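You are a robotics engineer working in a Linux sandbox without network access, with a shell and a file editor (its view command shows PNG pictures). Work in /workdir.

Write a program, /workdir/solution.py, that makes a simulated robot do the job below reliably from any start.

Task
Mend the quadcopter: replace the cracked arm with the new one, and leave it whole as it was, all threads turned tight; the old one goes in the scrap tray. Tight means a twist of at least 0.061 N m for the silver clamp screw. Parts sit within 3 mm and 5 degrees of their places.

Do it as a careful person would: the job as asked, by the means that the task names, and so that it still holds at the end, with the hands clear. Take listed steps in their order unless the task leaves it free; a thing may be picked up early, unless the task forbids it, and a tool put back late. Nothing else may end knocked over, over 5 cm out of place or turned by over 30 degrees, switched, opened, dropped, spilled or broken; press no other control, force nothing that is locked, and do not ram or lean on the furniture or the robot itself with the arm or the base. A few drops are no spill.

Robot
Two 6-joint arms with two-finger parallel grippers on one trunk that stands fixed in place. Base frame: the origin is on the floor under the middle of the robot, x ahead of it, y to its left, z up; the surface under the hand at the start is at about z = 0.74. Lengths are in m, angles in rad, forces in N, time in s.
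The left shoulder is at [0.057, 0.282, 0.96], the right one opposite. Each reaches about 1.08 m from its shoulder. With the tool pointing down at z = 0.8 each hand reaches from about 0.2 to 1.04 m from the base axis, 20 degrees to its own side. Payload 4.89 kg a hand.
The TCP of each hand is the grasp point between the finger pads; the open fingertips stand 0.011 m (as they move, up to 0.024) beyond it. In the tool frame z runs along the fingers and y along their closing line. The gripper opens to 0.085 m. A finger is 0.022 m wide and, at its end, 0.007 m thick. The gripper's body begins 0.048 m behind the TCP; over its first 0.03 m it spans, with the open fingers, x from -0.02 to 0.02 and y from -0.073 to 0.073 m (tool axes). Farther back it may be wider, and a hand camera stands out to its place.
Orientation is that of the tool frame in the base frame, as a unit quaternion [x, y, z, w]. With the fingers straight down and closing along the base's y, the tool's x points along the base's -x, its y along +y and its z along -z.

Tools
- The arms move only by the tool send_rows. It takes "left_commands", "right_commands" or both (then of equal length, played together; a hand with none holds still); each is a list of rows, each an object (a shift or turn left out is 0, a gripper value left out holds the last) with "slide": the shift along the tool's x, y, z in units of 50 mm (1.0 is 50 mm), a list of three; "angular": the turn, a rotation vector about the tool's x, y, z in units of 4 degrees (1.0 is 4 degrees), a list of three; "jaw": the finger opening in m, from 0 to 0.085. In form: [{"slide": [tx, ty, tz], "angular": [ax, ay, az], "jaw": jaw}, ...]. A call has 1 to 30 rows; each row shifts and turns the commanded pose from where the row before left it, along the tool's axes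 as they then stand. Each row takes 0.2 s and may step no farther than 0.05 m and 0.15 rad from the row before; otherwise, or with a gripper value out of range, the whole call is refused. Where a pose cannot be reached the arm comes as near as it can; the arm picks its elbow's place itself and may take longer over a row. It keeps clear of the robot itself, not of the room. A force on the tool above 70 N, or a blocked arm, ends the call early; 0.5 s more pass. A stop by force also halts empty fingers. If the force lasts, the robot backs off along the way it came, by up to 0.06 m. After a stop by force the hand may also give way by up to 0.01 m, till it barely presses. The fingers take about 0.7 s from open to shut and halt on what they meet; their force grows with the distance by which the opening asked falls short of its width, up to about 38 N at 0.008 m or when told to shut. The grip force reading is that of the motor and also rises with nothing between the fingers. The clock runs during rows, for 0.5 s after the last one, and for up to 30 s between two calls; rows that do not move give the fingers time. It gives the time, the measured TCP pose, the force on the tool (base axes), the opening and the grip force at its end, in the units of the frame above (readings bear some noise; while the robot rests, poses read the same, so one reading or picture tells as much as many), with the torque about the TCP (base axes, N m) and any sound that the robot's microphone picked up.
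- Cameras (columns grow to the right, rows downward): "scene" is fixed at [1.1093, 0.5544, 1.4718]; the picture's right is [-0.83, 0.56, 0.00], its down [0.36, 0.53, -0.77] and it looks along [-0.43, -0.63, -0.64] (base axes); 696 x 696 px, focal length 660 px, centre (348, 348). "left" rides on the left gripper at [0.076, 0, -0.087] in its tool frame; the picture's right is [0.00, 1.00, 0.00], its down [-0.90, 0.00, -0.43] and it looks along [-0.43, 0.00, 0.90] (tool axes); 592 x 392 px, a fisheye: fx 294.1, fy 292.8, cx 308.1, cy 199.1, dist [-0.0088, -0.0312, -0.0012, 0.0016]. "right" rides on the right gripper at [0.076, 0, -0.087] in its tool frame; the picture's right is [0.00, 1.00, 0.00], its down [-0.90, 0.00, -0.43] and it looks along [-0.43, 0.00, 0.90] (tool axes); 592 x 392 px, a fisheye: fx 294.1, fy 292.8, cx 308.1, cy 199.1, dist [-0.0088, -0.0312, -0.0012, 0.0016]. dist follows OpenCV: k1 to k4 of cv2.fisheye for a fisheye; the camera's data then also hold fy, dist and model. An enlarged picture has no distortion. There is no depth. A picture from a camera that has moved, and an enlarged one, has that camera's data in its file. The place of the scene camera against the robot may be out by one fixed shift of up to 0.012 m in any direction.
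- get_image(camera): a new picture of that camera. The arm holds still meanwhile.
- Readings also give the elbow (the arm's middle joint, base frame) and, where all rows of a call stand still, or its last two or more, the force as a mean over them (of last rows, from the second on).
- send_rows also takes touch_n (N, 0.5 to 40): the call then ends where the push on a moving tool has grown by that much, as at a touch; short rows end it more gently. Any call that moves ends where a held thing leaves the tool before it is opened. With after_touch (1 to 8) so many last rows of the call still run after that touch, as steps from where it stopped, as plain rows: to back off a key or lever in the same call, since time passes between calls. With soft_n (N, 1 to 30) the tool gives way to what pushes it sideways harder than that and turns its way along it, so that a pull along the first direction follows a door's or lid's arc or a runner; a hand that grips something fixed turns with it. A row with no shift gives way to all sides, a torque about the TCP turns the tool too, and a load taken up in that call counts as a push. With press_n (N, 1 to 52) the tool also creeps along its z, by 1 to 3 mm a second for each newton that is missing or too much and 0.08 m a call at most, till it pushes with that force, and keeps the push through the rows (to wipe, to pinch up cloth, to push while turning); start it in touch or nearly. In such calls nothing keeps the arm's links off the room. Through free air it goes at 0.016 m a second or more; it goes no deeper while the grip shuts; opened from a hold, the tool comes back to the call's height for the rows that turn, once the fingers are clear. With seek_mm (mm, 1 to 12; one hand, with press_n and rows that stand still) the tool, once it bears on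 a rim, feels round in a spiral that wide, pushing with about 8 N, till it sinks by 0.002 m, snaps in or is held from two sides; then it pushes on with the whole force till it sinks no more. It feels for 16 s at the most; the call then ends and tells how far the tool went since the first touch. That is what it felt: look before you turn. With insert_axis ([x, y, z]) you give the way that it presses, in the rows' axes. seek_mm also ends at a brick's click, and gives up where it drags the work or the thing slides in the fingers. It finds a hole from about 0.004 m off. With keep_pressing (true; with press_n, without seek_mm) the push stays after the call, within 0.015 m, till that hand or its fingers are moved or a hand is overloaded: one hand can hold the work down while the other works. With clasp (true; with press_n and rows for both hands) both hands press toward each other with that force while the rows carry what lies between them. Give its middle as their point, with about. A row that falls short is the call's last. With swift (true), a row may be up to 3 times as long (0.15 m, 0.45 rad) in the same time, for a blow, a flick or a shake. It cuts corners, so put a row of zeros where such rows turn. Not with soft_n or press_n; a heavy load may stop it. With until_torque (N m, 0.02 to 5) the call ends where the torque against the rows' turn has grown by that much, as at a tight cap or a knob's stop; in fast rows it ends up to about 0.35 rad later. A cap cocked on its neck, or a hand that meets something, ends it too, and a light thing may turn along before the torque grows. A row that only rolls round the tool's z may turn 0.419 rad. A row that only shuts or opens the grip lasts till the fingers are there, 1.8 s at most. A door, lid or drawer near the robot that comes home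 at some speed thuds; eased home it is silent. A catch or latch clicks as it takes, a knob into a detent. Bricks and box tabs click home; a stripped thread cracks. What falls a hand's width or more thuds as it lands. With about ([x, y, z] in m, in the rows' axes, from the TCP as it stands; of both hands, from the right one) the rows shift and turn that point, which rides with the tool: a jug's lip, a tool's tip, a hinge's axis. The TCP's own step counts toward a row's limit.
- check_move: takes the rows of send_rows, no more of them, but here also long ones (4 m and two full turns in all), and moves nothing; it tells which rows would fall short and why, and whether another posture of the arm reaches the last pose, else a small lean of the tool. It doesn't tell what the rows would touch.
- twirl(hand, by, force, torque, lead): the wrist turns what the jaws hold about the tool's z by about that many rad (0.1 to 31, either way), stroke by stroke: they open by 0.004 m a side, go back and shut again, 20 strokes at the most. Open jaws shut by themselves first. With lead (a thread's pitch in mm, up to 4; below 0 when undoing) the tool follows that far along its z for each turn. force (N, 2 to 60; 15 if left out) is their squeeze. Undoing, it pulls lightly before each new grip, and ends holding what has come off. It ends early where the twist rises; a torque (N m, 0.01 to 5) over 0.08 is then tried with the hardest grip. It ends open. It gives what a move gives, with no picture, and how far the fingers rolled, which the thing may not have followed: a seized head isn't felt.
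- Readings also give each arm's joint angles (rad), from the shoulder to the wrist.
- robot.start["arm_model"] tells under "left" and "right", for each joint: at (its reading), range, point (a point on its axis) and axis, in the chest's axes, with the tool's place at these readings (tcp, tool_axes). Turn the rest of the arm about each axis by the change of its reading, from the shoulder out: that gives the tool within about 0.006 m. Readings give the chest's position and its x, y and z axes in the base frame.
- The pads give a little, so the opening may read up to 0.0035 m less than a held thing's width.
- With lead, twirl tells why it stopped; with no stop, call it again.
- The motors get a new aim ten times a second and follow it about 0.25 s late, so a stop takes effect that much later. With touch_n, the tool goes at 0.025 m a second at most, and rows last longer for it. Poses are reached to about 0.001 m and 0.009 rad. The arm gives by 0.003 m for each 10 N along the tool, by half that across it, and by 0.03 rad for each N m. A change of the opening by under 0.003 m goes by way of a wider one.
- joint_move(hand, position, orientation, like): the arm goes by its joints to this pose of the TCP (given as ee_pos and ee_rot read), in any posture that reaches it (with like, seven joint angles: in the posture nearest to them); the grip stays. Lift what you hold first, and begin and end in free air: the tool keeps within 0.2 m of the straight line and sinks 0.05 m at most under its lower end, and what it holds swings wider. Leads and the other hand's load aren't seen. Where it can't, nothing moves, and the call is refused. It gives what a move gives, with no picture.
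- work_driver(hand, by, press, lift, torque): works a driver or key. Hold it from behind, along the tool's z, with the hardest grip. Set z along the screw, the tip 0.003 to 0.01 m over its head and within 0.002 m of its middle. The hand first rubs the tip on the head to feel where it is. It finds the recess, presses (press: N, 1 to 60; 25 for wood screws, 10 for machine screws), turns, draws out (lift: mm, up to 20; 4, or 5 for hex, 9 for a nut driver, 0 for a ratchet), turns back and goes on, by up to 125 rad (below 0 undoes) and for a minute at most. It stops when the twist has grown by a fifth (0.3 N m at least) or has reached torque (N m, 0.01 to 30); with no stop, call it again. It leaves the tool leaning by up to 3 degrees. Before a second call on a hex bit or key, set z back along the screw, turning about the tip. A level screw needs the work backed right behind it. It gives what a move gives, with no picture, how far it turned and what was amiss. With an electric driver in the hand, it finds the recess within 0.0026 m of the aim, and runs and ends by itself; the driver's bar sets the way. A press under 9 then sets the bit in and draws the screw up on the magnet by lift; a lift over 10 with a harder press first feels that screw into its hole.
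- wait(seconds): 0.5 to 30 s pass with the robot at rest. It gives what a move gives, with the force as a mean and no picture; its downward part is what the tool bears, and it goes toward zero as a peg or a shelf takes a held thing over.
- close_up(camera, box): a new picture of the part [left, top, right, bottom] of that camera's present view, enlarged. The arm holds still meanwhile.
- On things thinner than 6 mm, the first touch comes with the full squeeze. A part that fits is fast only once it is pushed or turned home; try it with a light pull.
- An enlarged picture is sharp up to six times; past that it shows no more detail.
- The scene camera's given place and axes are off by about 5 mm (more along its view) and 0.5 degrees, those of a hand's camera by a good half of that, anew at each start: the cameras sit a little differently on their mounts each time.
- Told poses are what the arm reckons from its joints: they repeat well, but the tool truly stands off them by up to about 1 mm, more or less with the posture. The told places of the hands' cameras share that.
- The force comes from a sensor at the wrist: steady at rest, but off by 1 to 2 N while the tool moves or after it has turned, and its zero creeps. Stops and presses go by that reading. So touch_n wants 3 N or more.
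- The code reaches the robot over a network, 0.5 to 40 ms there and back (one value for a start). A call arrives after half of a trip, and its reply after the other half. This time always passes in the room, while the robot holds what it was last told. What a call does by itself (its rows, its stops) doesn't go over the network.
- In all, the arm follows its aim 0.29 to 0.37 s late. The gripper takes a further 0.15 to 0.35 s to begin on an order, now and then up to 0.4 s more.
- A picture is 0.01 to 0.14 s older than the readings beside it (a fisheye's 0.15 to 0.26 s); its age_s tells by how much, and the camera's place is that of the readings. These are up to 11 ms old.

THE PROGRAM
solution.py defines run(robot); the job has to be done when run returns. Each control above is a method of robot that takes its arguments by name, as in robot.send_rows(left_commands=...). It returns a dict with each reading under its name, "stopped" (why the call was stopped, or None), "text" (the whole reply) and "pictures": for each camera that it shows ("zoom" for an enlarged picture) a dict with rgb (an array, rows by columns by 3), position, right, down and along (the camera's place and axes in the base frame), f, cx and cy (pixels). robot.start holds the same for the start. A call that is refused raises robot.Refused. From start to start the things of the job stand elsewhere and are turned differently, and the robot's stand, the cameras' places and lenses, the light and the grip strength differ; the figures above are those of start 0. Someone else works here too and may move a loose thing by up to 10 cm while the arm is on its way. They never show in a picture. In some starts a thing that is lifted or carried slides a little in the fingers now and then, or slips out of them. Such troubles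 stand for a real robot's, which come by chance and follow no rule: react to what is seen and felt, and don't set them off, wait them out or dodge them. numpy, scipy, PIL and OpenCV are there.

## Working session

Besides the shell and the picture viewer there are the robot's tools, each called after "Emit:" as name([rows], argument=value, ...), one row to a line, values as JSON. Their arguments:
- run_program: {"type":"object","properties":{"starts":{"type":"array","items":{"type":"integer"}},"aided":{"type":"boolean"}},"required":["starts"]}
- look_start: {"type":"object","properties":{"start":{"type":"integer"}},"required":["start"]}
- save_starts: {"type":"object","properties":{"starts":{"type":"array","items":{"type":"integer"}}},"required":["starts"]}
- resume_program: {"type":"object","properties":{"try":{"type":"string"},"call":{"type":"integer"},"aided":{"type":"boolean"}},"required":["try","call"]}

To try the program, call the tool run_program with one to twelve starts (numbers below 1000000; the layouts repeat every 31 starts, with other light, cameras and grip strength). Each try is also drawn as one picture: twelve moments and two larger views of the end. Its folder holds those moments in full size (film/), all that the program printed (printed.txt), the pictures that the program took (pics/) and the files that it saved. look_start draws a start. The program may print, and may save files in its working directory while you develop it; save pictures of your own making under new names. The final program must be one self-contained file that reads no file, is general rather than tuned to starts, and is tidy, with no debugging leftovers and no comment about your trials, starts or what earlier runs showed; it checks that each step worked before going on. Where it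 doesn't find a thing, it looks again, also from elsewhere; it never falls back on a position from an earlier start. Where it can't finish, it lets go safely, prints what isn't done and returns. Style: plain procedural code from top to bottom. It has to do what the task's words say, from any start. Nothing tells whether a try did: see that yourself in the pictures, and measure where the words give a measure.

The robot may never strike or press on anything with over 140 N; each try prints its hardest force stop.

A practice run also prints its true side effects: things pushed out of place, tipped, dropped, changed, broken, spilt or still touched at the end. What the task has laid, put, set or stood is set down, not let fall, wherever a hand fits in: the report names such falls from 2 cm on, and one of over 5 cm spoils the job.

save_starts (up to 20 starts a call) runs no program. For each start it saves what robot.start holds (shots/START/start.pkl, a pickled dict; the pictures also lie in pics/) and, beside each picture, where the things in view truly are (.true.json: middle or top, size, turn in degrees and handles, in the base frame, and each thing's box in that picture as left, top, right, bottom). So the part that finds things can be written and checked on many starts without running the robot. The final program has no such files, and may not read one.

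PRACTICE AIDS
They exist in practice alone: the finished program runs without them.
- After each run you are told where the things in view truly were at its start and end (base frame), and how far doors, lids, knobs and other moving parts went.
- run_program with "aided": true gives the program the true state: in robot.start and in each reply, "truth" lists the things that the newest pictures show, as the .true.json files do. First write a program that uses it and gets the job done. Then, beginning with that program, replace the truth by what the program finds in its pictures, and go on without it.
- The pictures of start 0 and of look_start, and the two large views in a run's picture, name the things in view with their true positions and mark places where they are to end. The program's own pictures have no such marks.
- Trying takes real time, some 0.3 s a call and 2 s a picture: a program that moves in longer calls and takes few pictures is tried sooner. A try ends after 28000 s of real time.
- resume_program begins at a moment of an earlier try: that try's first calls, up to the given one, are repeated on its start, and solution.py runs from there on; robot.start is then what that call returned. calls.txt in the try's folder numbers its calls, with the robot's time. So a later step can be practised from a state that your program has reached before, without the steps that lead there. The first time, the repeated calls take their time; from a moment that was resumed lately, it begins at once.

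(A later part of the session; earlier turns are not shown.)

```bash
cd /workdir; cat src/c_job.py
```

```text
# ---------------------------------------------------------------- the quadcopter

HEAD_TOP = 16 * MM
PART_WIDTH = 16 * MM


def stow_hand(bot, hand):
    working, bot.hand = bot.hand, hand
    move(bot, shift(0.35, 0.55 if hand == "left" else -0.55, bot.table + SURVEY_HEIGHT))
    bot.hand = working


def suits(hand, seat):
    roll, spare, _ = posture(hand, raised(seat, 0.06))
    return abs(roll) < WRIST_LIMIT and spare > 0.012


def calibrate_camera(bot):
    """Looks at the clamp from all round to learn how the camera sits on its mount."""
    views = []
    marks = spots([-21, 21], [10], 11)
    for roll, ahead, height in ((0, 0.02, 0.12), (0, 0, 0.06), (2.1, 0, 0.06), (-2.1, 0, 0.06), (-2.8, 0.07, 0.07)):
        move(bot, reachable(bot, rolled_to(bot, raised(bot.seat, height), roll) @ shift(ahead)), jaw=0.06)
        picture = zoom(bot, bot.seat, SCREWED_CLAMP, 0.02)
        guesses = [raised(bot.seat, z) for z in (-0.006, 0, 0.006)]
        pose, share = best_fit(picture, SCREWED_CLAMP, guesses, 0.014, 0.03, rise=0.01)
        if share > 0.5:
            views.append((picture, project(picture, carry(pose, marks))))
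    if len(views) < 4:
        return False

    def unpack(values):
        return (nudge(np.eye(4), values[:6] * np.repeat([0.003, 0.005], 3)),
                bot.seat @ shift(*values[6:9] * 0.01) @ turn(z=values[9] * 0.1))

    def errors(values):
        mount, seat = unpack(values)
        misses = [(project(dict(picture, pose=picture["pose"] @ mount), carry(seat, marks)) - pixels) / picture["f"]
                  for picture, pixels in views]
        return np.r_[np.ravel(misses) / 0.001, values]

    solution = least_squares(errors, np.zeros(10))
    if np.abs(solution.fun[:-10]).max() > 6:
        return False
    mount, bot.seat = unpack(solution.x)
    bot.mount = bot.mount @ mount
    return True


def feel_height(bot):
    """Touches a screw's head, since pictures alone mix up the height of the camera and of the work."""
    head = reachable(bot, bot.seat @ shift(SCREWS[0] * MM, 0, HEAD_TOP + FINGERTIP))
    move(bot, raised(head, 0.016), jaw=0.003)
    if not lower(bot, raised(head, -0.014)):
        return False
    error = hand_pose(bot)[2, 3] - head[2, 3]
    camera = hand_pose(bot) @ bot.camera
    bot.mount = bot.mount @ between(camera, raised(camera, error))
    bot.seat = raised(bot.seat, error)
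    bot.table = bot.seat[2, 3] - SEAT_HEIGHT
    rise(bot, 0.02)
    return True


def find_cracked_arm(bot):
    stow_hand(bot, "right")
    for _ in range(3):
        bot.seat = None
        bot.seat, _ = locate(bot, "quadcopter")
        if bot.hand == "left" and not suits("left", bot.seat) and suits("right", bot.seat):
            stow_hand(bot, "left")
            bot.hand, bot.mount = "right", np.eye(4)
        elif calibrate_camera(bot) and feel_height(bot):
            return
    raise RuntimeError("the clamp could not be measured")


def measure_seat(bot, shape):
    """Measures the seat anew, as the quadcopter has some play on its board. Tells whether it was seen."""
    seat, share = measure(bot, shape, bot.seat, 0.004, 0.04)
    if share < 0.45:
        move(bot, reachable(bot, bot.seat @ shift(0.09, 0, 0.09)), step=0.02)
        seat, share = measure(bot, shape, bot.seat, 0.02, 0.25)
    if share < 0.45:
        return False
    bot.seat = at_height(seat, bot.seat[2, 3])
    return True


def look_at_clamp(bot):
    travel_near(bot, reachable(bot, bot.seat @ shift(0.03, 0, 0.065)))
    if not measure_seat(bot, np.vstack([RAILS, CLAMP])):
        raise RuntimeError("the clamp is no longer in its place")


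def travel_near(bot, goal, jaw=None):
    """Goes straight to a pose close by, else over the top."""
    (move if distance(hand_pose(bot), goal) < 0.08 else travel)(bot, goal, jaw=jaw)


# ---------------------------------------------------------------- the screws

HEAD_WIDTH = 7.7 * MM
HEAD_OPENING = 13.5 * MM
STROKE = 5.7
LEAD = 0.8 * MM / (2 * np.pi)
TIGHT = 0.075


def straddle(bot, x):
    """Puts the open fingertips on either side of a screw's head. Gives that pose."""
    for _ in range(3):
        look_at_clamp(bot)
        head = rolled_to(bot, bot.seat @ shift(x * MM, 0, HEAD_TOP - 4 * MM + FINGERTIP), 0)
        arrive(bot, raised(head, 0.018), jaw=HEAD_OPENING)
        lower(bot, head)
        if hand_pose(bot)[2, 3] - head[2, 3] < 2 * MM:
            return head
        rise(bot, 0.02)
    raise RuntimeError("the fingers do not get round a screw's head")


def stroke(bot, head, start, angle, pace=0.41, **options):
    """Takes the head with the wrist rolled to start and turns it, following its thread."""
    send(bot, [{"jaw": HEAD_OPENING}] + roll_rows(start - wrist_roll(bot, hand_pose(bot))))
    climb = LEAD * angle
    rows = line_rows(hand_pose(bot), raised(head, max(0, -climb)) @ turn(z=start)) + [{"jaw": 0.0}]
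    if options:
        send(bot, rows)
        rows = []
    half = roll_rows(angle / 2, pace)
    follow = line_rows(head, raised(head, climb))
    return send(bot, rows + (half + follow if angle > 0 else follow + half) + half, **options)


def leave_screw(bot):
    set_jaw(bot, HEAD_OPENING)
    rise(bot, 0.02)


def undo_screw(bot, x, strokes):
    head = straddle(bot, x)
    for _ in range(strokes + 4):
        stroke(bot, head, -STROKE / 2, STROKE)
        if grips(bot, HEAD_WIDTH):
            strokes -= 1
            head = raised(head, 0.3 * MM)
            if strokes <= 0 and lifts_freely(bot, 4 * MM, 1.8):
                rise(bot, -3 * MM)
                leave_screw(bot)
                return
    raise RuntimeError("a screw does not come free")


def feels_tight(bot, head):
    """Tries the twist in short strokes, allowing for how the sensor drifts as the wrist rolls."""
    idle = []
    for angle in (-0.8, 0.7):
        send(bot, [{"jaw": HEAD_OPENING}] + roll_rows(angle - wrist_roll(bot, hand_pose(bot))))
        idle.append(reading(bot, "ft_torque")[2])
    drift = (idle[0] - idle[1]) / 1.5
    limit = float(TIGHT + max(0.6 * drift, 0.1 * drift))
    return any(stroke(bot, head, start, -0.7, 0.09, until_torque=limit) and grips(bot, HEAD_WIDTH)
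               for start in (0.7, 0.35, 0.0))


def drive_screw(bot, x, strokes):
    """Turns a screw in until the fingertips slip on its head. Tells whether it then feels tight."""
    head = straddle(bot, x)
    for _ in range(strokes):
        stroke(bot, head, STROKE / 2, -STROKE)
    tight = feels_tight(bot, head)
    leave_screw(bot)
    return tight


def head_is_down(bot, x):
    """Looks at a head from the side, where one that stood high would seem to be off its hole."""
    move(bot, raised(hand_pose(bot), 0.008), jaw=0.06, step=0.001)
    picture = zoom(bot, bot.seat, CLAMP)
    clamp, _ = fit(picture, CLAMP, bot.seat, 0.004, 0.04)
    head, share = fit(picture, HEADS[x], clamp, 0.004, 0)
    return share > 0.4 and distance(head, clamp) < 1 * MM


def undo_screws(bot, strokes=5):
    for x in SCREWS:
        undo_screw(bot, x, strokes)


def tighten_screws(bot):
    tight = [any(drive_screw(bot, x, strokes) and head_is_down(bot, x) for strokes in (6, 3, 3)) for x in SCREWS[::-1]]
    if not all(tight):
        raise RuntimeError(f"{tight.count(False)} of the screws did not prove tight")


# ---------------------------------------------------------------- handling parts

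def front(bot, side=0.0):
    """A place on the table in front of the seat."""
    return rolled_to(bot, bot.seat @ shift(0.2, side, -SEAT_HEIGHT), 0)


def crosswise(bot, pose):
    return min(pose @ turn(z=np.pi / 2), pose @ turn(z=-np.pi / 2), key=lambda at: abs(wrist_roll(bot, at)))


def take(bot, grip, width, room=5 * MM):
    """Comes in along the fingers and shuts them. Tells whether they hold something of that width."""
    arrive(bot, grip @ shift(z=0.032), jaw=width + room)
    lower(bot, grip)
    set_jaw(bot, 0.0)
    return grips(bot, width)


def set_down(bot, pose):
    """Lowers what is held until it touches, at about that pose of the hand."""
    if not lower(bot, raised(pose, -0.02)) and holds(bot):
        raise RuntimeError("there is nothing to set the part down on")


def release(bot, by=0.04):
    if holds(bot):
        bot.near = hand_pose(bot)
    set_jaw(bot, float(reading(bot, "width")) + 0.01)
    rise(bot, by)


def swing_upright(bot, lying, upright, point, side, width):
    """Takes a part that lies on its side at a point of it, with the hand aslant, and stands it upright."""
    aslant = shift(*np.array(point) * [MM, side * MM, MM]) @ turn(x=-0.96 * side) @ turn(z=np.pi / 2 * side)
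    grip, down = (pose @ aslant @ shift(z=FINGERTIP) for pose in (lying, upright))
    move(bot, raised(grip @ shift(z=0.04), 0.05), jaw=width + 0.014)
    if take(bot, grip, width, 0.014):
        rise(bot, 0.03, step=0.008)
        send(bot, line_rows(hand_pose(bot), raised(down, 0.025), 0.008) + REST)
        if holds(bot):
            set_down(bot, down)
    release(bot, 0.06)


def in_hand(bot, shape, held, slants=(0.0,)):
    """Measures how a held part sits in the hand; None if it isn't there."""
    if not grips(bot, PART_WIDTH):
        return None
    hand = hand_pose(bot)
    picture = zoom(bot, hand @ held, shape)
    pads = hand @ shift(z=4 * MM - FINGERTIP)
    guesses = [pads @ turn(y=slant) @ between(pads, hand @ held) for slant in slants]
    pose, share = best_fit(picture, shape, guesses, 0.008, 0.02, rise=0.002, pitch=0.05)
    return between(hand, pose) if share > 0.5 else None


def lower_onto_pin(bot, held):
    """Lowers a held part onto the seat, feeling round a little if it catches. Gives the gap that is left."""
    home = bot.seat @ np.linalg.inv(held)
    for x, y in ((0, 0), (0.6, 0), (-0.6, 0), (0, 0.6), (0, -0.6), (0, 0)):
        aim = home @ shift(x * MM, y * MM)
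        arrive(bot, raised(aim, 0.016), step=0.008)
        lower(bot, raised(aim, -0.004), force=5)
        gap = hand_pose(bot)[2, 3] - home[2, 3]
        if gap < 2 * MM or not grips(bot, PART_WIDTH):
            break
    return gap


def is_seated(bot, shape):
    measure_seat(bot, FILLED_SEAT)
    pose, share = measure(bot, shape, bot.seat, 0.004, 0.1, rise=0.003, pitch=0.01)
    off = between(bot.seat, pose)
    return share > 0.5 and np.linalg.norm(off[:3, 3]) < 2.5 * MM and np.linalg.norm(rotvec(off)) < 0.06


# ---------------------------------------------------------------- the clamp

CLAMP_GRIP = shift(z=4 * MM + FINGERTIP)
CLAMP_LENGTH = 42 * MM


def carry_clamp(bot, goal):
    """Carries the clamp to over a pose, just high enough for its screws. Tells whether it is still held."""
    height = (raised(bot.seat, 0.025) @ CLAMP_GRIP)[2, 3]
    for pose, step in ((hand_pose(bot), 0.006), (reachable(bot, goal), 0.012)):
        if holds(bot):
            move(bot, at_height(pose, height), step=step)
    return holds(bot)


def park_clamp(bot, goal):
    if carry_clamp(bot, goal):
        set_down(bot, reachable(bot, goal))
    release(bot)


def head_side(picture, clamp):
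    """The side of a tipped clamp on which more of its screws shows."""
    points = spots(np.r_[-18:-8:0.5, 8:18:0.5], range(8, 18), 8)
    pixels, beside = (project(picture, carry(clamp @ shift(x), points)) for x in (0, 0.3 * MM))
    strength = contrast(picture, pixels[None], beside - pixels, np.zeros_like(points))
    return np.sign(np.sum(np.sign(points[:, 1]) * strength / (strength + 0.25)))


def stand_clamp_up(bot, clamp, heads):
    """Brings a tipped clamp to a free place by its ends or, if it lies there, stands it up. Gives that place."""
    place = front(bot, 0.12 * bot.free_side)
    place = rolled_to(bot, place, 2.9 * round(wrist_roll(bot, bot.seat) / np.pi))
    if distance(clamp, place) < 0.04:
        lying = clamp @ shift(0, -5.5 * MM * heads, 8 * MM) @ turn(x=-np.pi / 2 * heads)
        swing_upright(bot, lying, place, (0, -0.7, 10), -heads, CLAMP_LENGTH)
        return place
    grip = crosswise(bot, clamp @ shift(y=-7.5 * MM * np.sign(between(clamp, bot.seat)[1, 3])) @ CLAMP_GRIP)
    move(bot, raised(grip, 0.06))
    if take(bot, grip, CLAMP_LENGTH):
        park_clamp(bot, place @ between(clamp, grip))
        return place
    release(bot)
    return clamp


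def find_clamp(bot, clamp):
    """Measures the clamp where it should be, else looks for it. Keeps its ends the same way round."""
    enough = 0.6
    for _ in range(8):
        clamp = clamp if between(bot.seat, clamp)[0, 0] > 0 else clamp @ turn(z=np.pi)
        travel_near(bot, reachable(bot, at_height(clamp @ shift(0.03), bot.table + 0.095)))
        picture = zoom(bot, clamp, CLAMP)
        guesses = [at_height(clamp, bot.table + z) for z in (0, BOARD_HEIGHT, SEAT_HEIGHT, SEAT_HEIGHT + 0.008)]
        upright, share = best_fit(picture, CLAMP, guesses, 0.01, 0.2, rise=0.003)
        tipped, tipped_share = best_fit(picture, TIPPED_CLAMP, guesses[:2], 0.01, 0.2, rise=0.001)
        if tipped_share > max(share, 0.6):
            clamp, enough = stand_clamp_up(bot, tipped, head_side(picture, tipped)), 0.6
        elif share > enough:
            return upright
        else:
            clamp, enough = locate(bot, "clamp", bot.near)[0], 0.3
    raise RuntimeError("the clamp does not stand upright")


def set_clamp_aside(bot):
    """Stands the clamp, with its screws in it, on the freer side of the arm."""
    def spot(side):
        return bot.seat @ shift(0, 0.07 * side, BOARD_HEIGHT - SEAT_HEIGHT)

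    move(bot, reachable(bot, bot.seat @ shift(0.04, 0, 0.1)))
    picture, room = snap(bot), spots(range(-30, 31, 10), [0, 10, 20, 30], 0)
    bot.free_side = min((-1, 1), key=lambda side: coverage(picture, "dark", carry(spot(side), room)))
    bot.spot = spot(bot.free_side)
    look_at_clamp(bot)
    clamp = bot.seat
    for _ in range(5):
        if not take(bot, reachable(bot, clamp @ CLAMP_GRIP), PART_WIDTH):
            release(bot)
        elif distance(clamp, bot.seat) > 0.01 or lifts_freely(bot, 8 * MM, 3.5):
            park_clamp(bot, bot.spot @ CLAMP_GRIP)
            clamp = bot.spot
        else:
            release(bot)
            undo_screws(bot, 1)
        clamp = find_clamp(bot, clamp)
        if distance(clamp, bot.spot) < 0.025:
            return
    raise RuntimeError("the clamp could not be set aside")


def put_clamp_back(bot):
    clamp = bot.spot
    for _ in range(6):
        clamp = find_clamp(bot, clamp)
        if take(bot, reachable(bot, clamp @ CLAMP_GRIP), PART_WIDTH) and carry_clamp(bot, bot.seat):
            held = in_hand(bot, CLAMP, np.linalg.inv(CLAMP_GRIP))
            if held is None:
                park_clamp(bot, bot.spot @ CLAMP_GRIP)
                continue
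            lower_onto_pin(bot, held)
            clamp = bot.seat
        release(bot)
        travel_near(bot, reachable(bot, bot.seat @ shift(0.03, 0, 0.065)))
        if is_seated(bot, CLAMP):
            return
    raise RuntimeError("the clamp does not sit on the arm")


# ---------------------------------------------------------------- the arms

ARM_GRIP_HEIGHT = FINGERTIP - 10 * MM
ARM_LYING = shift(-41 * MM, 0, 8.6 * MM) @ turn(y=-0.105)
ARM_ENDS = np.array([[-25, 0, -6], [90, 0, -18], [90, 0, 34], [90, 14, 0], [90, -14, 0]]) * MM
MOTOR_WIDTH = 28 * MM
OVER_SEAT = 0.046
OVER_MOTORS = 0.07


def arm_grips(bot, picture, arm, lie):
    """Poses and openings of the hand for a loose arm: across its plate where there is room, else at an end."""
    def crowding(x):
        beside = carry(arm, spots(range(x - 12, x + 13, 4), [12, 16, 20], 0))
        wider = carry(arm, spots(range(x - 18, x + 19, 6), [20, 28, 36], 0))
        beside[:, 2], wider[:, 2] = bot.table + 0.012, bot.table + 0.03
        return (coverage(picture, "wood", beside) + coverage(picture, "green", beside)
                + coverage(picture, "red", wider) + abs(x - 45) / 1000)

    def across(x):
        return shift(x * MM, 0, ARM_GRIP_HEIGHT), 0.028 if lie.angle else 0.024

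    first = min((36, 45, 51, 57), key=crowding)
    motor = shift(*carry(arm_rolled(lie.angle), np.array([0.09, 0, 0.014])) + (FINGERTIP - 0.008) * UP)
    motor = between(arm, crosswise(bot, arm @ motor))
    return [across(first), across(57 if first < 50 else 36), (motor, MOTOR_WIDTH + 0.014), across(-10)]


def look_at_arm(bot, arm, lie):
    travel(bot, reachable(bot, arm @ shift(0.08, 0, 0.1)), jaw=0.024)
    picture = zoom(bot, arm, lie.shape)
    return (picture, *fit(picture, lie.shape, arm, 0.01, 0.08, **lie.play))


def pick_arm(bot, arm, lie):
    """Picks up a loose arm. Gives how it sits in the hand, or None if the fingers did not get it."""
    bot.near = arm
    picture, arm, share = look_at_arm(bot, arm, lie)
    if share * likeness(picture, lie.look, arm) < 0.02:
        return None
    for along, opening in arm_grips(bot, picture, arm, lie):
        move(bot, reachable(bot, arm @ along) @ shift(z=0.075), jaw=opening)
        move(bot, reachable(bot, arm @ along) @ shift(z=0.04), step=0.02, touch_n=8)
        arm, share = measure(bot, lie.shape, arm, 0.005, 0.04, **lie.play)
        if share < (0.15 if lie.angle else 0.35):
            break
        grip = reachable(bot, arm @ along)
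        arrive(bot, grip @ shift(z=0.036))
        if lower(bot, grip):
            rise(bot, 0.5 * MM)
        if between(grip, hand_pose(bot))[2, 3] < 6 * MM:
            set_jaw(bot, 0.0)
            held = between(hand_pose(bot), arm)
            bot.load = carry(held @ arm_rolled(lie.angle), ARM_ENDS)
            if holds(bot) and lifts_freely(bot, 8 * MM, 4.5):
                rise(bot, 0.02 if between(bot.seat, grip)[0, 3] > 0.03 else 0.07, step=0.006)
                return held
            release(bot)
            break
        move(bot, grip @ shift(z=0.075), step=0.02)
    return None


def clearance(bot, pose):
    """How high the held arm's lowest end is over the table at a pose of the hand."""
    return carry(pose, bot.load)[:, 2].min() - bot.table


def carry_arm(bot, goal, height):
    """Carries the held arm to over a pose, turning it in front of the quadcopter. Tells whether it is still held."""
    start, ahead = hand_pose(bot), front(bot)[:3, 3]
    for pose in (start, shift(*ahead - start[:3, 3]) @ start, shift(*ahead - goal[:3, 3]) @ goal, goal):
        for _ in range(3):
            pose = reachable(bot, raised(pose, height - clearance(bot, pose)))
        if holds(bot):
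            move(bot, pose, step=0.03)
    return holds(bot)


def lay_down(bot, place, held, height):
    down = reachable(bot, place @ np.linalg.inv(held))
    if carry_arm(bot, down, height):
        set_down(bot, down)
        release(bot)


def lift_cracked_arm(bot):
    along = shift(45 * MM, 0, ARM_GRIP_HEIGHT)
    for _ in range(3):
        travel_near(bot, raised(bot.seat @ along, 0.045))
        measure_seat(bot, FILLED_SEAT)
        if take(bot, bot.seat @ along, PART_WIDTH, 0.01) and all(lifts_freely(bot, 9 * MM, 3.5) for _ in range(2)):
            bot.load = carry(np.linalg.inv(along), ARM_ENDS)
            return np.linalg.inv(along)
        release(bot)
    raise RuntimeError("the cracked arm does not come out")


def find_tray(bot, near):
    tray, _ = locate(bot, "scrap tray", near)
    return min(tray, tray @ turn(z=np.pi), key=lambda pose: abs(wrist_roll(bot, pose)))


def tray_is_at(bot, tray):
    """Whether the tray shows just inside where its rim should be, where the hand does not hide that."""
    ahead = carry(between(hand_pose(bot), tray), TRAY[:, :3])[:, 0]
    rim = TRAY[np.argsort(np.abs(ahead + 0.03))[:30], None]
    inside = np.array([carry(tray, rim[..., :3] - inset * MM * rim[..., 3:6]) for inset in range(0, 21, 4)])
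    return coverage(snap(bot), "red", inside).max(0).mean() > 0.7


def lay_in_tray(bot, tray, held):
    """Lays the held arm in the tray, or out of the way if the tray is not seen and felt to be under it."""
    down = reachable(bot, raised(tray, 4 * MM) @ ARM_LYING @ np.linalg.inv(held))
    if carry_arm(bot, down, OVER_MOTORS) and tray_is_at(bot, tray):
        set_down(bot, down)
        if clearance(bot, hand_pose(bot)) < 0.02:
            release(bot, 0.06)
    if holds(bot):
        lay_down(bot, front(bot, -0.11 * np.sign(between(bot.seat, tray)[1, 3])) @ ARM_LYING, held, OVER_MOTORS)


def lies_in(tray, arm):
    return np.all(np.abs(carry(between(tray, arm), ARM_ENDS[:2])[:, :2]) < [0.094, 0.046])


def scrap_cracked_arm(bot):
    tray = find_tray(bot, None)
    held = lift_cracked_arm(bot)
    for _ in range(10):
        if holds(bot):
            lay_in_tray(bot, tray, held)
        tray = find_tray(bot, tray)
        seen = sightings(bot, bot.lens, WAYS["cracked arm"], tray[:3, 3], 0.15)
        arm, lie = seen[0] if seen and lies_in(tray, seen[0][0]) else locate(bot, "cracked arm", bot.near)
        if lies_in(tray, arm):
            bot.filled_tray = tray
            return
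        held = pick_arm(bot, arm, lie)
    raise RuntimeError("the cracked arm does not lie in the tray")


def stand_arm_up(bot, arm, lie):
    """Takes an arm that lies on its side by the motor and swings it onto its foot."""
    _, arm, share = look_at_arm(bot, arm, lie)
    if share > 0.3:
        lying = arm @ arm_rolled(lie.angle)
        swing_upright(bot, lying, front(bot) @ ARM_LYING, (90, -4, 13), np.sign(lie.angle), MOTOR_WIDTH)


def seat_new_arm(bot, held):
    """Puts the held arm in the seat, if the fingers are clear of its root. Tells whether it sits there."""
    held = shift(held[0, 3], 0, held[2, 3]) @ turn(y=rotvec(held)[1])
    waiting = reachable(bot, bot.seat @ shift(0.05, 0, 0.028) @ np.linalg.inv(held))
    if held[0, 3] > -0.033 or not carry_arm(bot, waiting, OVER_SEAT):
        return False
    move(bot, waiting)
    measure_seat(bot, EMPTY_SEAT)
    held = in_hand(bot, ARM_ROOT, held, (0.0, -0.15, 0.15))
    if held is None or held[0, 3] > -0.033 or abs(rotvec(held)[1]) > 0.2:
        return False
    move(bot, raised(bot.seat, 0.022) @ np.linalg.inv(held), step=0.012)
    if lower_onto_pin(bot, held) > 2 * MM:
        return False
    release(bot)
    return is_seated(bot, ARM)


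def fit_new_arm(bot):
    bot.near = aside = front(bot) @ ARM_LYING
    for _ in range(12):
        arm, lie = locate(bot, "new arm", bot.near)
        if 0 < abs(lie.angle) < 2 and distance(arm, aside) < 0.05 and abs(wrist_roll(bot, arm)) < 0.5:
            stand_arm_up(bot, arm, lie)
            continue
        held = pick_arm(bot, arm, lie)
        if grips(bot, PART_WIDTH) and abs(lie.angle) < 1 and seat_new_arm(bot, held):
            return
        if holds(bot):
            upside_down = abs(lie.angle) > 2 and reading(bot, "width") > 0.012
            lay_down(bot, aside @ turn(x=0.7 * upside_down), held, OVER_SEAT)
    raise RuntimeError("the new arm does not sit in its place")


# ---------------------------------------------------------------- the job

def let_go(bot):
    """Sets down whatever is held, opens the fingers and lifts the hand clear."""
    if holds(bot):
        lower(bot, at_height(hand_pose(bot), bot.table + FINGERTIP))
        set_jaw(bot, min(0.085, float(reading(bot, "width")) + 0.007))
    rise(bot, max(0.0, bot.table + 0.2 - hand_pose(bot)[2, 3]), step=0.03)


def run(robot):
    bot = SimpleNamespace(robot=robot, now=robot.start, hand="left", mount=np.eye(4), table=0.74,
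                          seat=None, spot=None, free_side=None, load=None, near=None, filled_tray=None)
    steps = [("find the cracked arm", find_cracked_arm),
             ("undo the screws", undo_screws),
             ("take off the clamp", set_clamp_aside),
             ("lay the cracked arm in the tray", scrap_cracked_arm),
             ("fit the new arm", fit_new_arm),
             ("put the clamp back", put_clamp_back),
             ("tighten the screws", tighten_screws)]
    for index, (_, step) in enumerate(steps):
        try:
            step(bot)
        except Exception as trouble:
            print(f"Stopped, as {trouble}. Not done: {', '.join(name for name, _ in steps[index:])}.")
            break
    else:
        print("The new arm is fitted, both screws are tight and the cracked arm lies in the tray.")
    try:
        let_go(bot)
    except (RuntimeError, robot.Refused) as trouble:
        print(f"The hand is not clear, as {trouble}.")
```

```bash
cd /workdir; cat src/b_motion.py
```

```text
# ---------------------------------------------------------------- moving
# A hand's pose has its origin at the TCP, z up the fingers and x pointing away from its camera.

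TOOL = np.diag([-1.0, 1.0, -1.0, 1.0])
FINGERTIP = 24 * MM
WRIST_LIMIT = 3.0
LEAN_LIMIT = 0.8
CLEAR_HEIGHT = 0.125
SURVEY_HEIGHT = 0.33
REST = [{"slide": [0, 0, 0]}] * 2


def reading(bot, name):
    return np.array(bot.now[f"{bot.hand}_{name}"])


def hand_pose(bot):
    return shift(*reading(bot, "ee_pos")) @ turn(*Rotation.from_quat(reading(bot, "ee_rot")).as_rotvec()) @ TOOL


def posture(hand, pose):
    """How far the wrist is rolled at a pose of the hand, the reach to spare and the elbow's axis."""
    side = 1 if hand == "left" else -1
    wrist = pose[:3, 3] + 0.242 * pose[:3, 2] - [0.06, 0.42 * side, 0.96]
    bearing = np.arctan2(wrist[1], wrist[0]) + side * np.arcsin(min(1, 0.1333 / np.hypot(*wrist[:2])))
    axis = np.array([-np.sin(bearing), np.cos(bearing), 0])
    ahead = np.cross(axis, pose[:3, 2])
    span = np.linalg.norm(wrist - 0.0997 * ahead / np.linalg.norm(ahead) + side * 0.1333 * axis)
    return np.arctan2(axis @ pose[:3, 0], axis @ pose[:3, 1]), 0.8172 - span, axis


def wrist_roll(bot, pose):
    return posture(bot.hand, pose)[0]


def rolled_to(bot, pose, angle):
    return pose @ turn(z=angle - wrist_roll(bot, pose))


def reachable(bot, pose, pivot=None):
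    """The pose, leaned about a point and rolled as little as the arm needs."""
    pivot = carry(pose, -FINGERTIP * UP) if pivot is None else pivot
    while pose[2, 2] > np.cos(LEAN_LIMIT):
        _, spare, axis = posture(bot.hand, pose)
        if spare > 0.012:
            break
        pose = shift(*pivot) @ turn(*-np.radians(1) * axis) @ shift(*-pivot) @ pose
    return rolled_to(bot, pose, np.clip(wrist_roll(bot, pose), -WRIST_LIMIT, WRIST_LIMIT))


def roll_rows(angle, pace=0.41):
    count = int(np.ceil(abs(angle) / pace))
    return [{"angular": [0, 0, float(-angle / count / np.radians(4))]} for _ in range(count)]


def line_rows(start, goal, step=0.045):
    change = between(start, goal)
    angle = rotvec(change)
    count = int(np.ceil(max(1, np.linalg.norm(change[:3, 3]) / step, np.linalg.norm(angle) / 0.14)))
    return [{"slide": (carry(TOOL @ turn(*-angle * i / count), change[:3, 3]) / count / 0.05).tolist(),
             "angular": (carry(TOOL, angle) / count / np.radians(4)).tolist()} for i in range(count)]


def send(bot, rows, **options):
    """Plays rows. Tells whether they ended at a touch or a twist, and notes where a held thing was lost."""
    for first in range(0, len(rows), 30):
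        bot.now = bot.robot.send_rows(**{f"{bot.hand}_commands": rows[first:first + 30]}, **options)
        why = bot.now["stopped"]
        if why and "left the tool" in why:
            bot.near = hand_pose(bot)
            break
        if why and "asked" in why:
            return True
        if why:
            raise RuntimeError(f"the hand met something ({why})")
    return False


def move(bot, *goals, step=0.045, jaw=None, **options):
    rows, start = [], hand_pose(bot)
    for goal in goals:
        roll = wrist_roll(bot, goal) - wrist_roll(bot, start)
        if abs(roll) > 0.3:
            rows += roll_rows(roll)
            start = start @ turn(z=roll)
        rows += line_rows(start, goal, step)
        start = goal
    if jaw is not None:
        rows[0]["jaw"] = jaw
    touched = send(bot, rows + REST, **options)
    if bot.now["stopped"] and not touched:
        return move(bot, *goals, step=step, jaw=jaw, **options)
    return touched


def raised(pose, by):
    return shift(z=by) @ pose


def at_height(pose, height):
    return raised(pose, height - pose[2, 3])


def travel(bot, goal, jaw=None):
    """Moves to a pose over the top of the things on the table."""
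    clear = bot.table + CLEAR_HEIGHT
    tops = [reachable(bot, at_height(pose, clear)) for pose in (hand_pose(bot), goal) if pose[2, 3] < clear]
    return move(bot, *tops, goal, jaw=jaw)


def arrive(bot, goal, step=0.02, jaw=None):
    """Moves straight to a pose and makes up for what the arm falls short."""
    for _ in range(3):
        move(bot, goal, step=step, jaw=jaw)
        if distance(hand_pose(bot), goal) < 0.35 * MM:
            break


def lower(bot, goal, force=3):
    """Goes gently toward a pose. Tells whether it touched on the way."""
    return move(bot, goal, step=2.5 * MM, touch_n=force)


def rise(bot, by, step=0.015):
    return move(bot, reachable(bot, raised(hand_pose(bot), by)), step=step)


def set_jaw(bot, opening):
    send(bot, [{"jaw": opening}])


def holds(bot):
    return reading(bot, "finger_force") > 5 and reading(bot, "width") > 2 * MM


def grips(bot, width):
    return holds(bot) and abs(reading(bot, "width") - width) < 2 * MM


def lifts_freely(bot, by, pull):
    """Lifts what is held a little, and puts it back if the quadcopter hangs on it with that pull."""
    send(bot, 2 * REST)
    start, before = hand_pose(bot), reading(bot, "ft_force")[2]
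    send(bot, line_rows(start, raised(start, by), 2 * MM) + 3 * REST)
    if before - reading(bot, "ft_force")[2] < pull:
        return True
    move(bot, start, step=2 * MM)
    return False


# ---------------------------------------------------------------- looking

def snap(bot):
    """The hand camera's whole picture."""
    bot.lens = develop(bot.robot.get_image(camera=bot.hand)["pictures"][bot.hand], bot.mount)
    bot.camera = between(hand_pose(bot), bot.lens["pose"])
    return bot.lens


def zoom(bot, pose, shape, margin=0.015):
    """An enlarged picture from the hand camera of where a shape is expected."""
    low, high = shape[:, :3].min(0), shape[:, :3].max(0)
    middle = carry(pose, (low + high) / 2)
    lens = dict(bot.lens, pose=hand_pose(bot) @ bot.camera)
    limits = np.array(lens["log"].shape[1::-1])
    half = lens["f"] * (np.linalg.norm(high - low) / 2 + margin) / np.linalg.norm(middle - lens["pose"][:3, 3])
    half = int(np.clip(half, 48, limits.min() // 2))
    x, y = np.clip(project(lens, middle), half, limits - half).astype(int).tolist()
    reply = bot.robot.close_up(camera=bot.hand, box=[x - half, y - half, x + half, y + half])
    return develop(reply["pictures"]["zoom"], bot.mount)


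def measure(bot, shape, guess, reach, swing, **play):
    return fit(zoom(bot, guess, shape, reach + 0.006), shape, guess, reach, swing, **play)


def survey(bot, place):
    """Takes a picture from high over a place on the table."""
    spot = np.array([place[0], place[1], bot.table])
    travel(bot, reachable(bot, rolled_to(bot, shift(*spot + SURVEY_HEIGHT * UP), 0), spot))
    return snap(bot)


def known_colours(bot):
    """Where the quadcopter and the filled tray show the colours that loose parts are known by."""
    if bot.seat is None:
        return {}
    known = carry(bot.seat, four_times(spots(range(-50, 101, 15), [5], 0))[22:])
    if bot.filled_tray is not None:
        known = np.vstack([known, carry(bot.filled_tray, spots(range(-72, 73, 24), [0, 26], 15))])
    return {"red": known, "orange": known, "green": np.vstack([known, carry(bot.seat, spots([-20, -5, 10], [5], 0))])}


def sightings(bot, picture, ways, around, radius):
    """The poses and ways in which a thing may lie in a picture, the likeliest first."""
    found = []
    for lie in ways:
        pose = search(picture, lie.look, raised(lie.resting, bot.table), around, radius, known_colours(bot))
        if pose is not None and (lie.resting[2, 3] <= SEAT_HEIGHT or distance(pose, bot.seat) < 0.05):
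            found.append((pose, lie))
    return sorted(found, key=lambda pair: -likeness(picture, pair[1].look, pair[0]))


def likely_places(bot, ways, near):
    """Where to look for a thing: where it was, where the scene camera sees it, then all over the table."""
    if near is not None:
        yield near[:3, 3]
    for places in ([(0.5, 0.25), (0.5, 0.0)], [(0.5, -0.25), (0.75, -0.25)], [(0.8, 0.0), (0.8, 0.25)]):
        scene = develop(bot.robot.get_image(camera="scene")["pictures"]["scene"])
        yield from [pose[:3, 3] for pose, _ in sightings(bot, scene, ways, (0.65, 0.0), 0.55)[:1]]
        yield from places


def locate(bot, name, near=None):
    """Finds a thing by its colours from high up, and makes sure of it by its outline. Gives its pose and way."""
    best, best_score = None, 0.05
    for place in likely_places(bot, WAYS[name], near):
        seen = sightings(bot, survey(bot, place), WAYS[name], place, 0.3)
        if seen and np.linalg.norm(seen[0][0][:2, 3] - place[:2]) > 0.07:
            place = seen[0][0][:3, 3]
            seen = sightings(bot, survey(bot, place), WAYS[name], place, 0.2)
        for guess, lie in seen[:3]:
            if likeness(bot.lens, lie.look, guess) < best_score:
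                break
            picture = zoom(bot, guess, lie.shape, 0.035)
            middle = lie.look[0][2].mean(0)
            for yaw in (0, np.pi):
                start = guess @ shift(*middle) @ turn(z=yaw) @ shift(*-middle)
                pose, share = fit(picture, lie.shape, start, 0.012, 0.15, **lie.play)
                score = share * likeness(bot.lens, lie.look, pose)
                if score > best_score:
                    best, best_score = (pose, lie), score
        if best_score > 0.2:
            break
    if best is None:
        raise RuntimeError(f"the {name} was not found")
    return best
```

```bash
cd /workdir; cat src/a_vision.py
```

```text
"""Replaces the cracked arm of a quadcopter with one hand.

The fingers undo the two clamp screws, set the clamp aside with the screws in it, lay the cracked
arm in the tray, seat the new arm, put the clamp back and turn the screws tight.

Poses are 4 x 4 matrices in the base frame. Seat, arms and clamp share one frame when assembled:
its origin is on top of the arm's plate at the middle hole, x runs out to the motor and z is up.
"""
from types import SimpleNamespace

import cv2
import numpy as np
from scipy.optimize import least_squares
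from scipy.spatial.transform import Rotation

MM = 0.001
UP = np.array([0.0, 0.0, 1.0])


# ---------------------------------------------------------------- poses

def shift(x=0.0, y=0.0, z=0.0):
    pose = np.eye(4)
    pose[:3, 3] = x, y, z
    return pose


def turn(x=0.0, y=0.0, z=0.0):
    pose = np.eye(4)
    pose[:3, :3] = Rotation.from_rotvec([x, y, z]).as_matrix()
    return pose


def nudge(pose, step):
    return pose @ shift(*step[:3]) @ turn(*step[3:])


def carry(pose, points):
    return points @ pose[:3, :3].T + pose[:3, 3]


def between(first, second):
    return np.linalg.inv(first) @ second


def rotvec(pose):
    return Rotation.from_matrix(pose[:3, :3]).as_rotvec()


def distance(first, second):
    return np.linalg.norm(first[:3, 3] - second[:3, 3])


# ---------------------------------------------------------------- shapes, in mm

ANY, DARK, GREEN, ORANGE, RED = (0, 0, 0), (-0.7, -0.3, 0), (-0.6, 1, -0.15), (1, 0, -0.6), (1, -1, 0)


def edges(corners, z, tint, depth=0, gap=1.5):
    """Edge points along a line and its mirror image: place, outward normal, up, the side's depth, colour."""
    rows = []
    for a, b in zip(np.array(corners[:-1], float), np.array(corners[1:], float)):
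        length = np.linalg.norm(b - a)
        count = int(np.ceil(length / gap))
        nx, ny = (a[1] - b[1]) / length, (b[0] - a[0]) / length
        for x, y in a + np.outer((np.arange(count) + 0.5) / count, b - a):
            rows += [[x * MM, s * y * MM, z * MM, nx, s * ny, 0, *UP, depth * MM, *tint] for s in (1, -1)]
    return np.array(rows)


def ring(x, z, radius, count=24, tint=ANY, depth=0):
    angles = np.arange(count) * 2 * np.pi / count
    return np.array([[(x + radius * c) * MM, radius * s * MM, z * MM, c, s, 0, *UP, depth * MM, *tint]
                     for c, s in zip(np.cos(angles), np.sin(angles))])


def placed(pose, shape):
    return np.c_[carry(pose, shape[:, :3]), shape[:, 3:6] @ pose[:3, :3].T, shape[:, 6:9] @ pose[:3, :3].T,
                 shape[:, 9:]]


def spots(xs, ys, z):
    """A grid of points and its mirror image."""
    return np.array([[x, s * y, z] for x in xs for y in ys for s in (1, -1)]) * MM


def four_times(points):
    hub = shift(-69 * MM)
    return np.vstack([carry(hub @ turn(z=k * np.pi / 2) @ np.linalg.inv(hub), points) for k in range(4)])


SCREWS = (13, -13)
HEADS = {x: ring(x, 15.45, 4, 32) for x in SCREWS}
RAILS = np.vstack([edges([(-20, 11.6), (20, 11.6)], 2.8, GREEN, 10),
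                   edges([(-21.05, 9.4), (-21.05, 11.2)], 2.8, GREEN, 8.8, 0.25),
                   edges([(21.05, 11.2), (21.05, 9.8)], 2.8, GREEN, 10, 0.2)])
CLAMP = np.vstack([edges([(-18, 8.1), (18, 8.1)], 11, RED), ring(0, 11, 2.75)]
                  + [edges(end, 11, tint, depth, 1) for end in ([(-21, 0), (-21, 5)], [(21, 5), (21, 0)])
                     for tint, depth in ((ANY, 0), (RED, 11))])
TIPPED_CLAMP = np.vstack([edges([(-18, 5.5), (18, 5.5)], 16, RED, 16), edges([(-21, 0), (-21, 5)], 13, RED, 10, 1),
                          edges([(21, 5), (21, 0)], 13, RED, 10, 1)])
SCREWED_CLAMP = np.vstack([CLAMP, RAILS, *HEADS.values()])
ROOT = np.vstack([edges([(-25.1, 0), (-25.1, 7)], 0, DARK, 6, 0.7), edges([(-24, 8), (26, 8)], 0, DARK, 6)])
NECK = edges([(26, 8), (70, 8), (77.7, 13.6)], 0, DARK, 6)
PLUG = edges([(24, 0), (24, 4.7), (30.3, 4.7), (30.3, 0)], 2.7, ORANGE, 2.7, 0.8)
MOTOR = ring(90, 18, 14, 48, DARK, 16)
FOOT = np.vstack([ring(90, -6.5, 10.5, 32, GREEN), ring(90, -17.5, 5.5, 16, GREEN, 0.5)])
PROFILE = placed(turn(x=np.pi / 2), np.vstack([
    edges([(70, -6), (-25, -6), (-25, 0), (23, 0)], 8, DARK, 16, 1),
    edges([(24, 0), (24, 2.7), (30.3, 2.7), (30.3, 0)], 4.7, ORANGE, 9.4, 0.4),
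    edges([(31, 1.6), (76, 1.6), (76, 18), (104, 18), (104, 3)], 0, DARK, 0, 1),
    edges([(100.5, -7), (95.5, -18), (84.5, -18), (79.5, -7)], 0, GREEN, 0, 0.5)])[::2])
ARM_ROOT = np.vstack([ROOT, PLUG] + [ring(x, 0, 2.8, 12) for x in (-13, 0, 13)])
ARM = np.vstack([ARM_ROOT, NECK, ring(90, 18.7, 12.3, 32)])
EMPTY_SEAT = np.vstack([RAILS, edges([(20, 8.1), (-20, 8.1)], -6, GREEN)] + [ring(x, -6, 2.65, 16) for x in SCREWS])
FILLED_SEAT = np.vstack([RAILS, PLUG, edges([(22, 8), (40, 8)], 0, DARK, 6, 1)])
TRAY = np.vstack([edges(side, 30, RED, 30, 4)
                  for side in ([(-92, 0), (-92, 40)], [(-82, 50), (82, 50)], [(92, 40), (92, 0)])])

# Colour patterns: (colour, whether it shows there, points). The first entry seeds the search.
QUAD_LOOK = [("red", True, spots([60, 65], [0, 4], 2)),
             ("red", True, four_times(spots([-19, -6, 6, 19], [5], 11))),
             ("dark", True, four_times(spots([-40, -30, 36], [4], 0))),
             ("dark", False, four_times(spots([20, 40, 60], [24], -18)))]
CLAMP_LOOK = [("red", True, spots([-6, 0, 6], [5], 9)),
              ("red", True, spots([-18, 18], [2, 5], 9))]
CLAMP_LOOK += [("red", False, points[side::2]) for side in (0, 1) for points in (
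    spots([-15, 0, 15], [15, 22], 8), carry(turn(z=np.pi / 2), spots([-5, 0, 5], [28, 35], 8)))]
TRAY_LOOK = [("red", True, spots(range(-84, 85, 21), [20, 32, 44], 25)),
             ("red", False, np.vstack([spots(range(-80, 81, 40), [58, 70], 25),
                                       spots([-116, -102, 102, 116], [10, 35], 25)]))]

SEAT_HEIGHT = 24 * MM
BOARD_HEIGHT = 6 * MM


def way(look, shape, resting, angle=0.0, **play):
    """A way for a thing to lie: its colours, its outline, its pose over the table and the play in that."""
    return SimpleNamespace(look=look, shape=shape, resting=resting, angle=angle, play=play)


def arm_rolled(angle):
    return shift(z=-3 * MM) @ turn(x=angle) @ shift(z=3 * MM)


def arm_way(band, degrees, height=13 * MM, slope=-0.05):
    """An arm rolled about its length, in a frame that is not. The band is its colour where the cracked one has tape."""
    plug, foot = ("orange", spots([26, 28], [0, 2], 2.7)), ("green", spots([87, 93], [0, 3], -13))
    mark, shape = {0: (plug, ARM), 48: (plug, np.vstack([ARM_ROOT, NECK, MOTOR])), 93: (foot, PROFILE)}.get(
        abs(degrees), (foot, np.vstack([ROOT, NECK, FOOT])))
    body = [mark, ("dark", np.vstack([spots([73], [0, 5], -3), spots([78, 102], [5, 11], -3)])),
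            (band, spots([60, 65], [4], -3)),
            ("dark", spots([-21, -7, 7, 20], [0, 5], -3)), ("dark", spots([35, 43, 52], [5], -3))]
    beside = np.vstack([spots([10, 30, 40, 50, 60], [15], -3), spots([115], [0, 8], -3)])
    angle = np.radians(degrees)
    look = [(colour, True, carry(arm_rolled(angle), points)) for colour, points in body] + [("dark", False, beside)]
    play = {} if shape is PROFILE else {"rise": 0.006, "pitch": 0.06, "roll": 0.02}
    return way(look, placed(arm_rolled(angle), shape), shift(z=height) @ turn(y=slope), angle, **play)


def arm_ways(band):
    """An arm on the table with any side up, or with its root propped on the seat."""
    rolled = [arm_way(band, degrees) for degrees in (0, 48, -48, 93, -93, 140, -140, 180)]
    return rolled + [arm_way(band, 0, 34 * MM, 0.12)]


WAYS = {"quadcopter": [way(QUAD_LOOK, SCREWED_CLAMP, shift(z=SEAT_HEIGHT), rise=0.002)],
        "clamp": [way(CLAMP_LOOK, CLAMP, shift(z=z), rise=0.004) for z in (BOARD_HEIGHT, SEAT_HEIGHT)],
        "scrap tray": [way(TRAY_LOOK, TRAY, np.eye(4))],
        "cracked arm": arm_ways("red"),
        "new arm": arm_ways("dark")}


# ---------------------------------------------------------------- seeing

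def develop(picture, mount=None):
    """Adds the camera's pose, corrected by its mount, and the logarithm of the colours."""
    pose = shift(*picture["position"])
    pose[:3, :3] = np.transpose([picture["right"], picture["down"], picture["along"]])
    smooth = cv2.GaussianBlur(np.asarray(picture["rgb"], np.float32), (0, 0), 0.7)
    return dict(picture, pose=pose if mount is None else pose @ mount, smooth=smooth, log=np.log(smooth + 25))


def project(picture, points):
    x, y, z = np.moveaxis(carry(np.linalg.inv(picture["pose"]), points), -1, 0)
    if picture.get("model") == "fisheye":
        radius = np.hypot(x, y) + 1e-9
        angle = np.minimum(np.arctan2(radius, z), 1.5)
        scale = angle * np.polyval([*picture["dist"][::-1], 1], angle ** 2) / radius
    else:
        scale = 1 / np.maximum(z, 1e-3)
    return np.stack([picture["cx"] + picture["f"] * scale * x,
                     picture["cy"] + picture.get("fy", picture["f"]) * scale * y], -1) - 0.5


def sample(image, pixels, border=cv2.BORDER_CONSTANT):
    return cv2.remap(image, pixels.astype(np.float32), None, cv2.INTER_LINEAR, borderMode=border)


def ramp(values, low, high):
    return np.clip((values - low) / (high - low), 0, 1)


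def colour_maps(picture):
    r, g, b = np.moveaxis(picture["smooth"], -1, 0)
    warm = (r - g) / (r + 15)
    light = np.percentile(r, 80)
    return {"red": ramp(warm, 0.1, 0.3) * ramp((g - b) / (np.abs(r - b) + 5), 0.3, 0.18),
            "orange": ramp(warm, 0.12, 0.28) * ramp((g - b) / (np.abs(r - b) + 5), 0.05, 0.15) * ramp(r, 70, 120),
            "green": ramp((g - np.maximum(r, b)) / (g + 15), 0.04, 0.14) * ramp((g - b) / (g + 15), 0.15, 0.3),
            "wood": ramp((r - b) / (r + 15), 0.25, 0.35),
            "dark": ramp(np.maximum(r, g) / light, 0.75, 0.5) * ramp((r - b) / (r + 15), 0.4, 0.25)}


def coverage(picture, colour, points):
    """The share of the points that show a colour; there may be many sets of them."""
    if "maps" not in picture:
        picture["maps"] = colour_maps(picture)
    pixels = project(picture, points)
    return sample(picture["maps"][colour], pixels.reshape(-1, *pixels.shape[-2:])).mean(1).reshape(points.shape[:-2])


def likeness(picture, look, pose):
    shares = [(coverage(picture, colour, carry(pose, points)), shows) for colour, shows, points in look]
    return np.prod([share if shows else 1 - share for share, shows in shares])


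def search(picture, look, resting, around, radius, avoid):
    """Finds a colour pattern at any heading near a place, but not where its first colour is known to be."""
    look = [(colour, shows, carry(resting, points)) for colour, shows, points in look]
    key_colour, _, key_points = look[0]
    middle = key_points.mean(0)
    step = np.clip(np.ptp(key_points[:, 0]) / 30, 2 * MM, 5 * MM)
    line = np.arange(-radius, radius, step)
    grid = np.stack(np.meshgrid(around[0] + line, around[1] + line, [middle[2]]), -1)
    seeds = np.array([coverage(picture, key_colour, row) for row in grid]) > 0.35
    width = 2 * int(np.linalg.norm(key_points - middle, axis=1).min() / step) + 1
    seeds = grid[cv2.dilate(seeds.astype(np.uint8), np.ones((width, width), np.uint8)) > 0]
    for place in avoid.get(key_colour, ()):
        seeds = seeds[np.linalg.norm(seeds[:, 0, :2] - place[:2], axis=1) > 0.025]
    best, best_score = None, 0.05
    for yaw in np.radians(np.arange(0, 360, 4)):
        places, scores = seeds[::len(seeds) // 30000 + 1], 1.0
        for colour, shows, points in look[1:] + look[:1]:
            if len(places):
                share = coverage(picture, colour, places + carry(turn(z=yaw), points - middle))
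                scores = scores * (share if shows else 1 - share)
                places, scores = places[scores > best_score], scores[scores > best_score]
        if len(places):
            best_score = scores.max()
            best = shift(*places[scores.argmax(), 0]) @ turn(z=yaw) @ shift(*-middle) @ resting
    return best


def outline(picture, shape, pose):
    """A shape's edge points as this camera sees them, their normals in the picture and pixels per metre."""
    eye = between(pose, picture["pose"])[:3, 3]
    tops, sideways, up, depth = np.split(shape[:, :10], [3, 6, 9], 1)
    low = (np.sum((eye - tops) * sideways, 1) * np.sum((eye - tops) * up, 1) > 0)[:, None]
    points = tops - low * depth * up
    pixels, along, out = (project(picture, carry(pose, points + 1e-4 * step))
                          for step in (0, np.cross(up, sideways), sideways + np.sign(depth) * (1 - 2 * low) * up))
    normals = (along - pixels)[:, ::-1] * [1, -1]
    normals *= np.sign(np.sum(normals * (out - pixels), 1))[:, None]
    normals /= np.linalg.norm(normals, axis=1)[:, None] + 1e-12
    return points, normals, picture["f"] / np.linalg.norm(eye - points.mean(0))


def contrast(picture, pixels, across, tints):
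    step = (sample(picture["log"], pixels - across, cv2.BORDER_REPLICATE)
            - sample(picture["log"], pixels + across, cv2.BORDER_REPLICATE))
    inside = np.all((pixels > 0) & (pixels < picture["log"].shape[1::-1]), -1)
    return inside * np.where(tints.any(1), np.maximum(np.sum(step * tints, -1), 0), np.sqrt(np.mean(step ** 2, -1)))


def scan(picture, shape, pose, reach, swing):
    """Slides and turns a shape in its own plane to where its outline best lies on edges."""
    step = max(reach / 10, 0.3 * MM)
    line = np.arange(-reach, reach + step / 2, step)
    slides = np.stack(np.meshgrid(line, line, [0.0]), -1).reshape(-1, 3)
    middle = shape[:, :3].mean(0)
    count = int(swing * np.abs(shape[:, 0] - middle[0]).max() / step / 1.5 + 0.5)
    best, best_score = pose, 0.0
    for yaw in np.arange(-count, count + 1) * swing / max(count, 1):
        turned = pose @ shift(*middle) @ turn(z=yaw) @ shift(*-middle)
        points, normals, scale = outline(picture, shape, turned)
        pixels = project(picture, carry(turned, slides[:, None] + points))
        strength = contrast(picture, pixels, normals * max(1.2, 0.8 * step * scale), shape[:, 10:])
        scores = np.mean(strength / (strength + 0.25), 1)
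        if scores.max() > best_score:
            best, best_score = turned @ shift(*slides[scores.argmax()]), scores.max()
    return best


def match(picture, shape, pose, reach):
    """Pairs a shape's points with the nearest strong edges of a picture."""
    points, normals, scale = outline(picture, shape, pose)
    offsets = np.linspace(-1, 1, 41)
    pixels = project(picture, carry(pose, points)) + offsets[:, None, None] * max(reach * scale, 2.5) * normals
    strength = contrast(picture, pixels, 1.2 * normals, shape[:, 10:])
    peaks = np.zeros_like(strength)
    peaks[1:-1] = strength[1:-1] * (strength[1:-1] >= np.maximum(strength[2:], strength[:-2]))
    pick = np.argmax(peaks * np.exp(-offsets ** 2)[:, None], 0), np.arange(len(points))
    found = peaks[pick] > 0.07
    return points[found], pixels[pick][found], normals[found] / max(0.4, 0.08 * MM * scale)


def misfit(picture, pairs, pose):
    points, pixels, weighted_normals = pairs
    return np.sum((project(picture, carry(pose, points)) - pixels) * weighted_normals, 1)


def softened(errors):
    return np.sign(errors) * np.sqrt(np.log1p(errors ** 2)) / 3


def settle(pictures, pairs, start, guess, play):
    """The pose that best explains paired edges, kept within its play of the guess."""
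    def errors(step):
        pose = nudge(start, step * play)
        away = between(guess, pose)
        return np.concatenate([softened(misfit(picture, found, pose)) for picture, found in zip(pictures, pairs)]
                              + [np.r_[away[:3, 3], rotvec(away)] / play])
    return nudge(start, least_squares(errors, np.zeros(6), max_nfev=25).x * play)


def fit(picture, shape, guess, reach, swing, rise=0.05 * MM, pitch=0.001, roll=0.001):
    """Fits a shape to a picture. Gives its pose and the share of its outline that was seen."""
    pose = scan(picture, shape, guess, reach, swing)
    play = np.array([0.05, 0.05, rise, roll, pitch, 1.0 if swing else 0.001])
    for near in (max(reach / 4, 0.8 * MM), max(reach / 8, 0.5 * MM), 0.4 * MM):
        pairs = match(picture, shape, pose, near)
        pose = settle([picture], [pairs], pose, guess, play)
    return pose, np.sum(np.abs(misfit(picture, pairs, pose)) < 2.5) / len(shape)


def best_fit(picture, shape, guesses, reach, swing, **play):
    return max((fit(picture, shape, guess, reach, swing, **play) for guess in guesses), key=lambda found: found[1])
```

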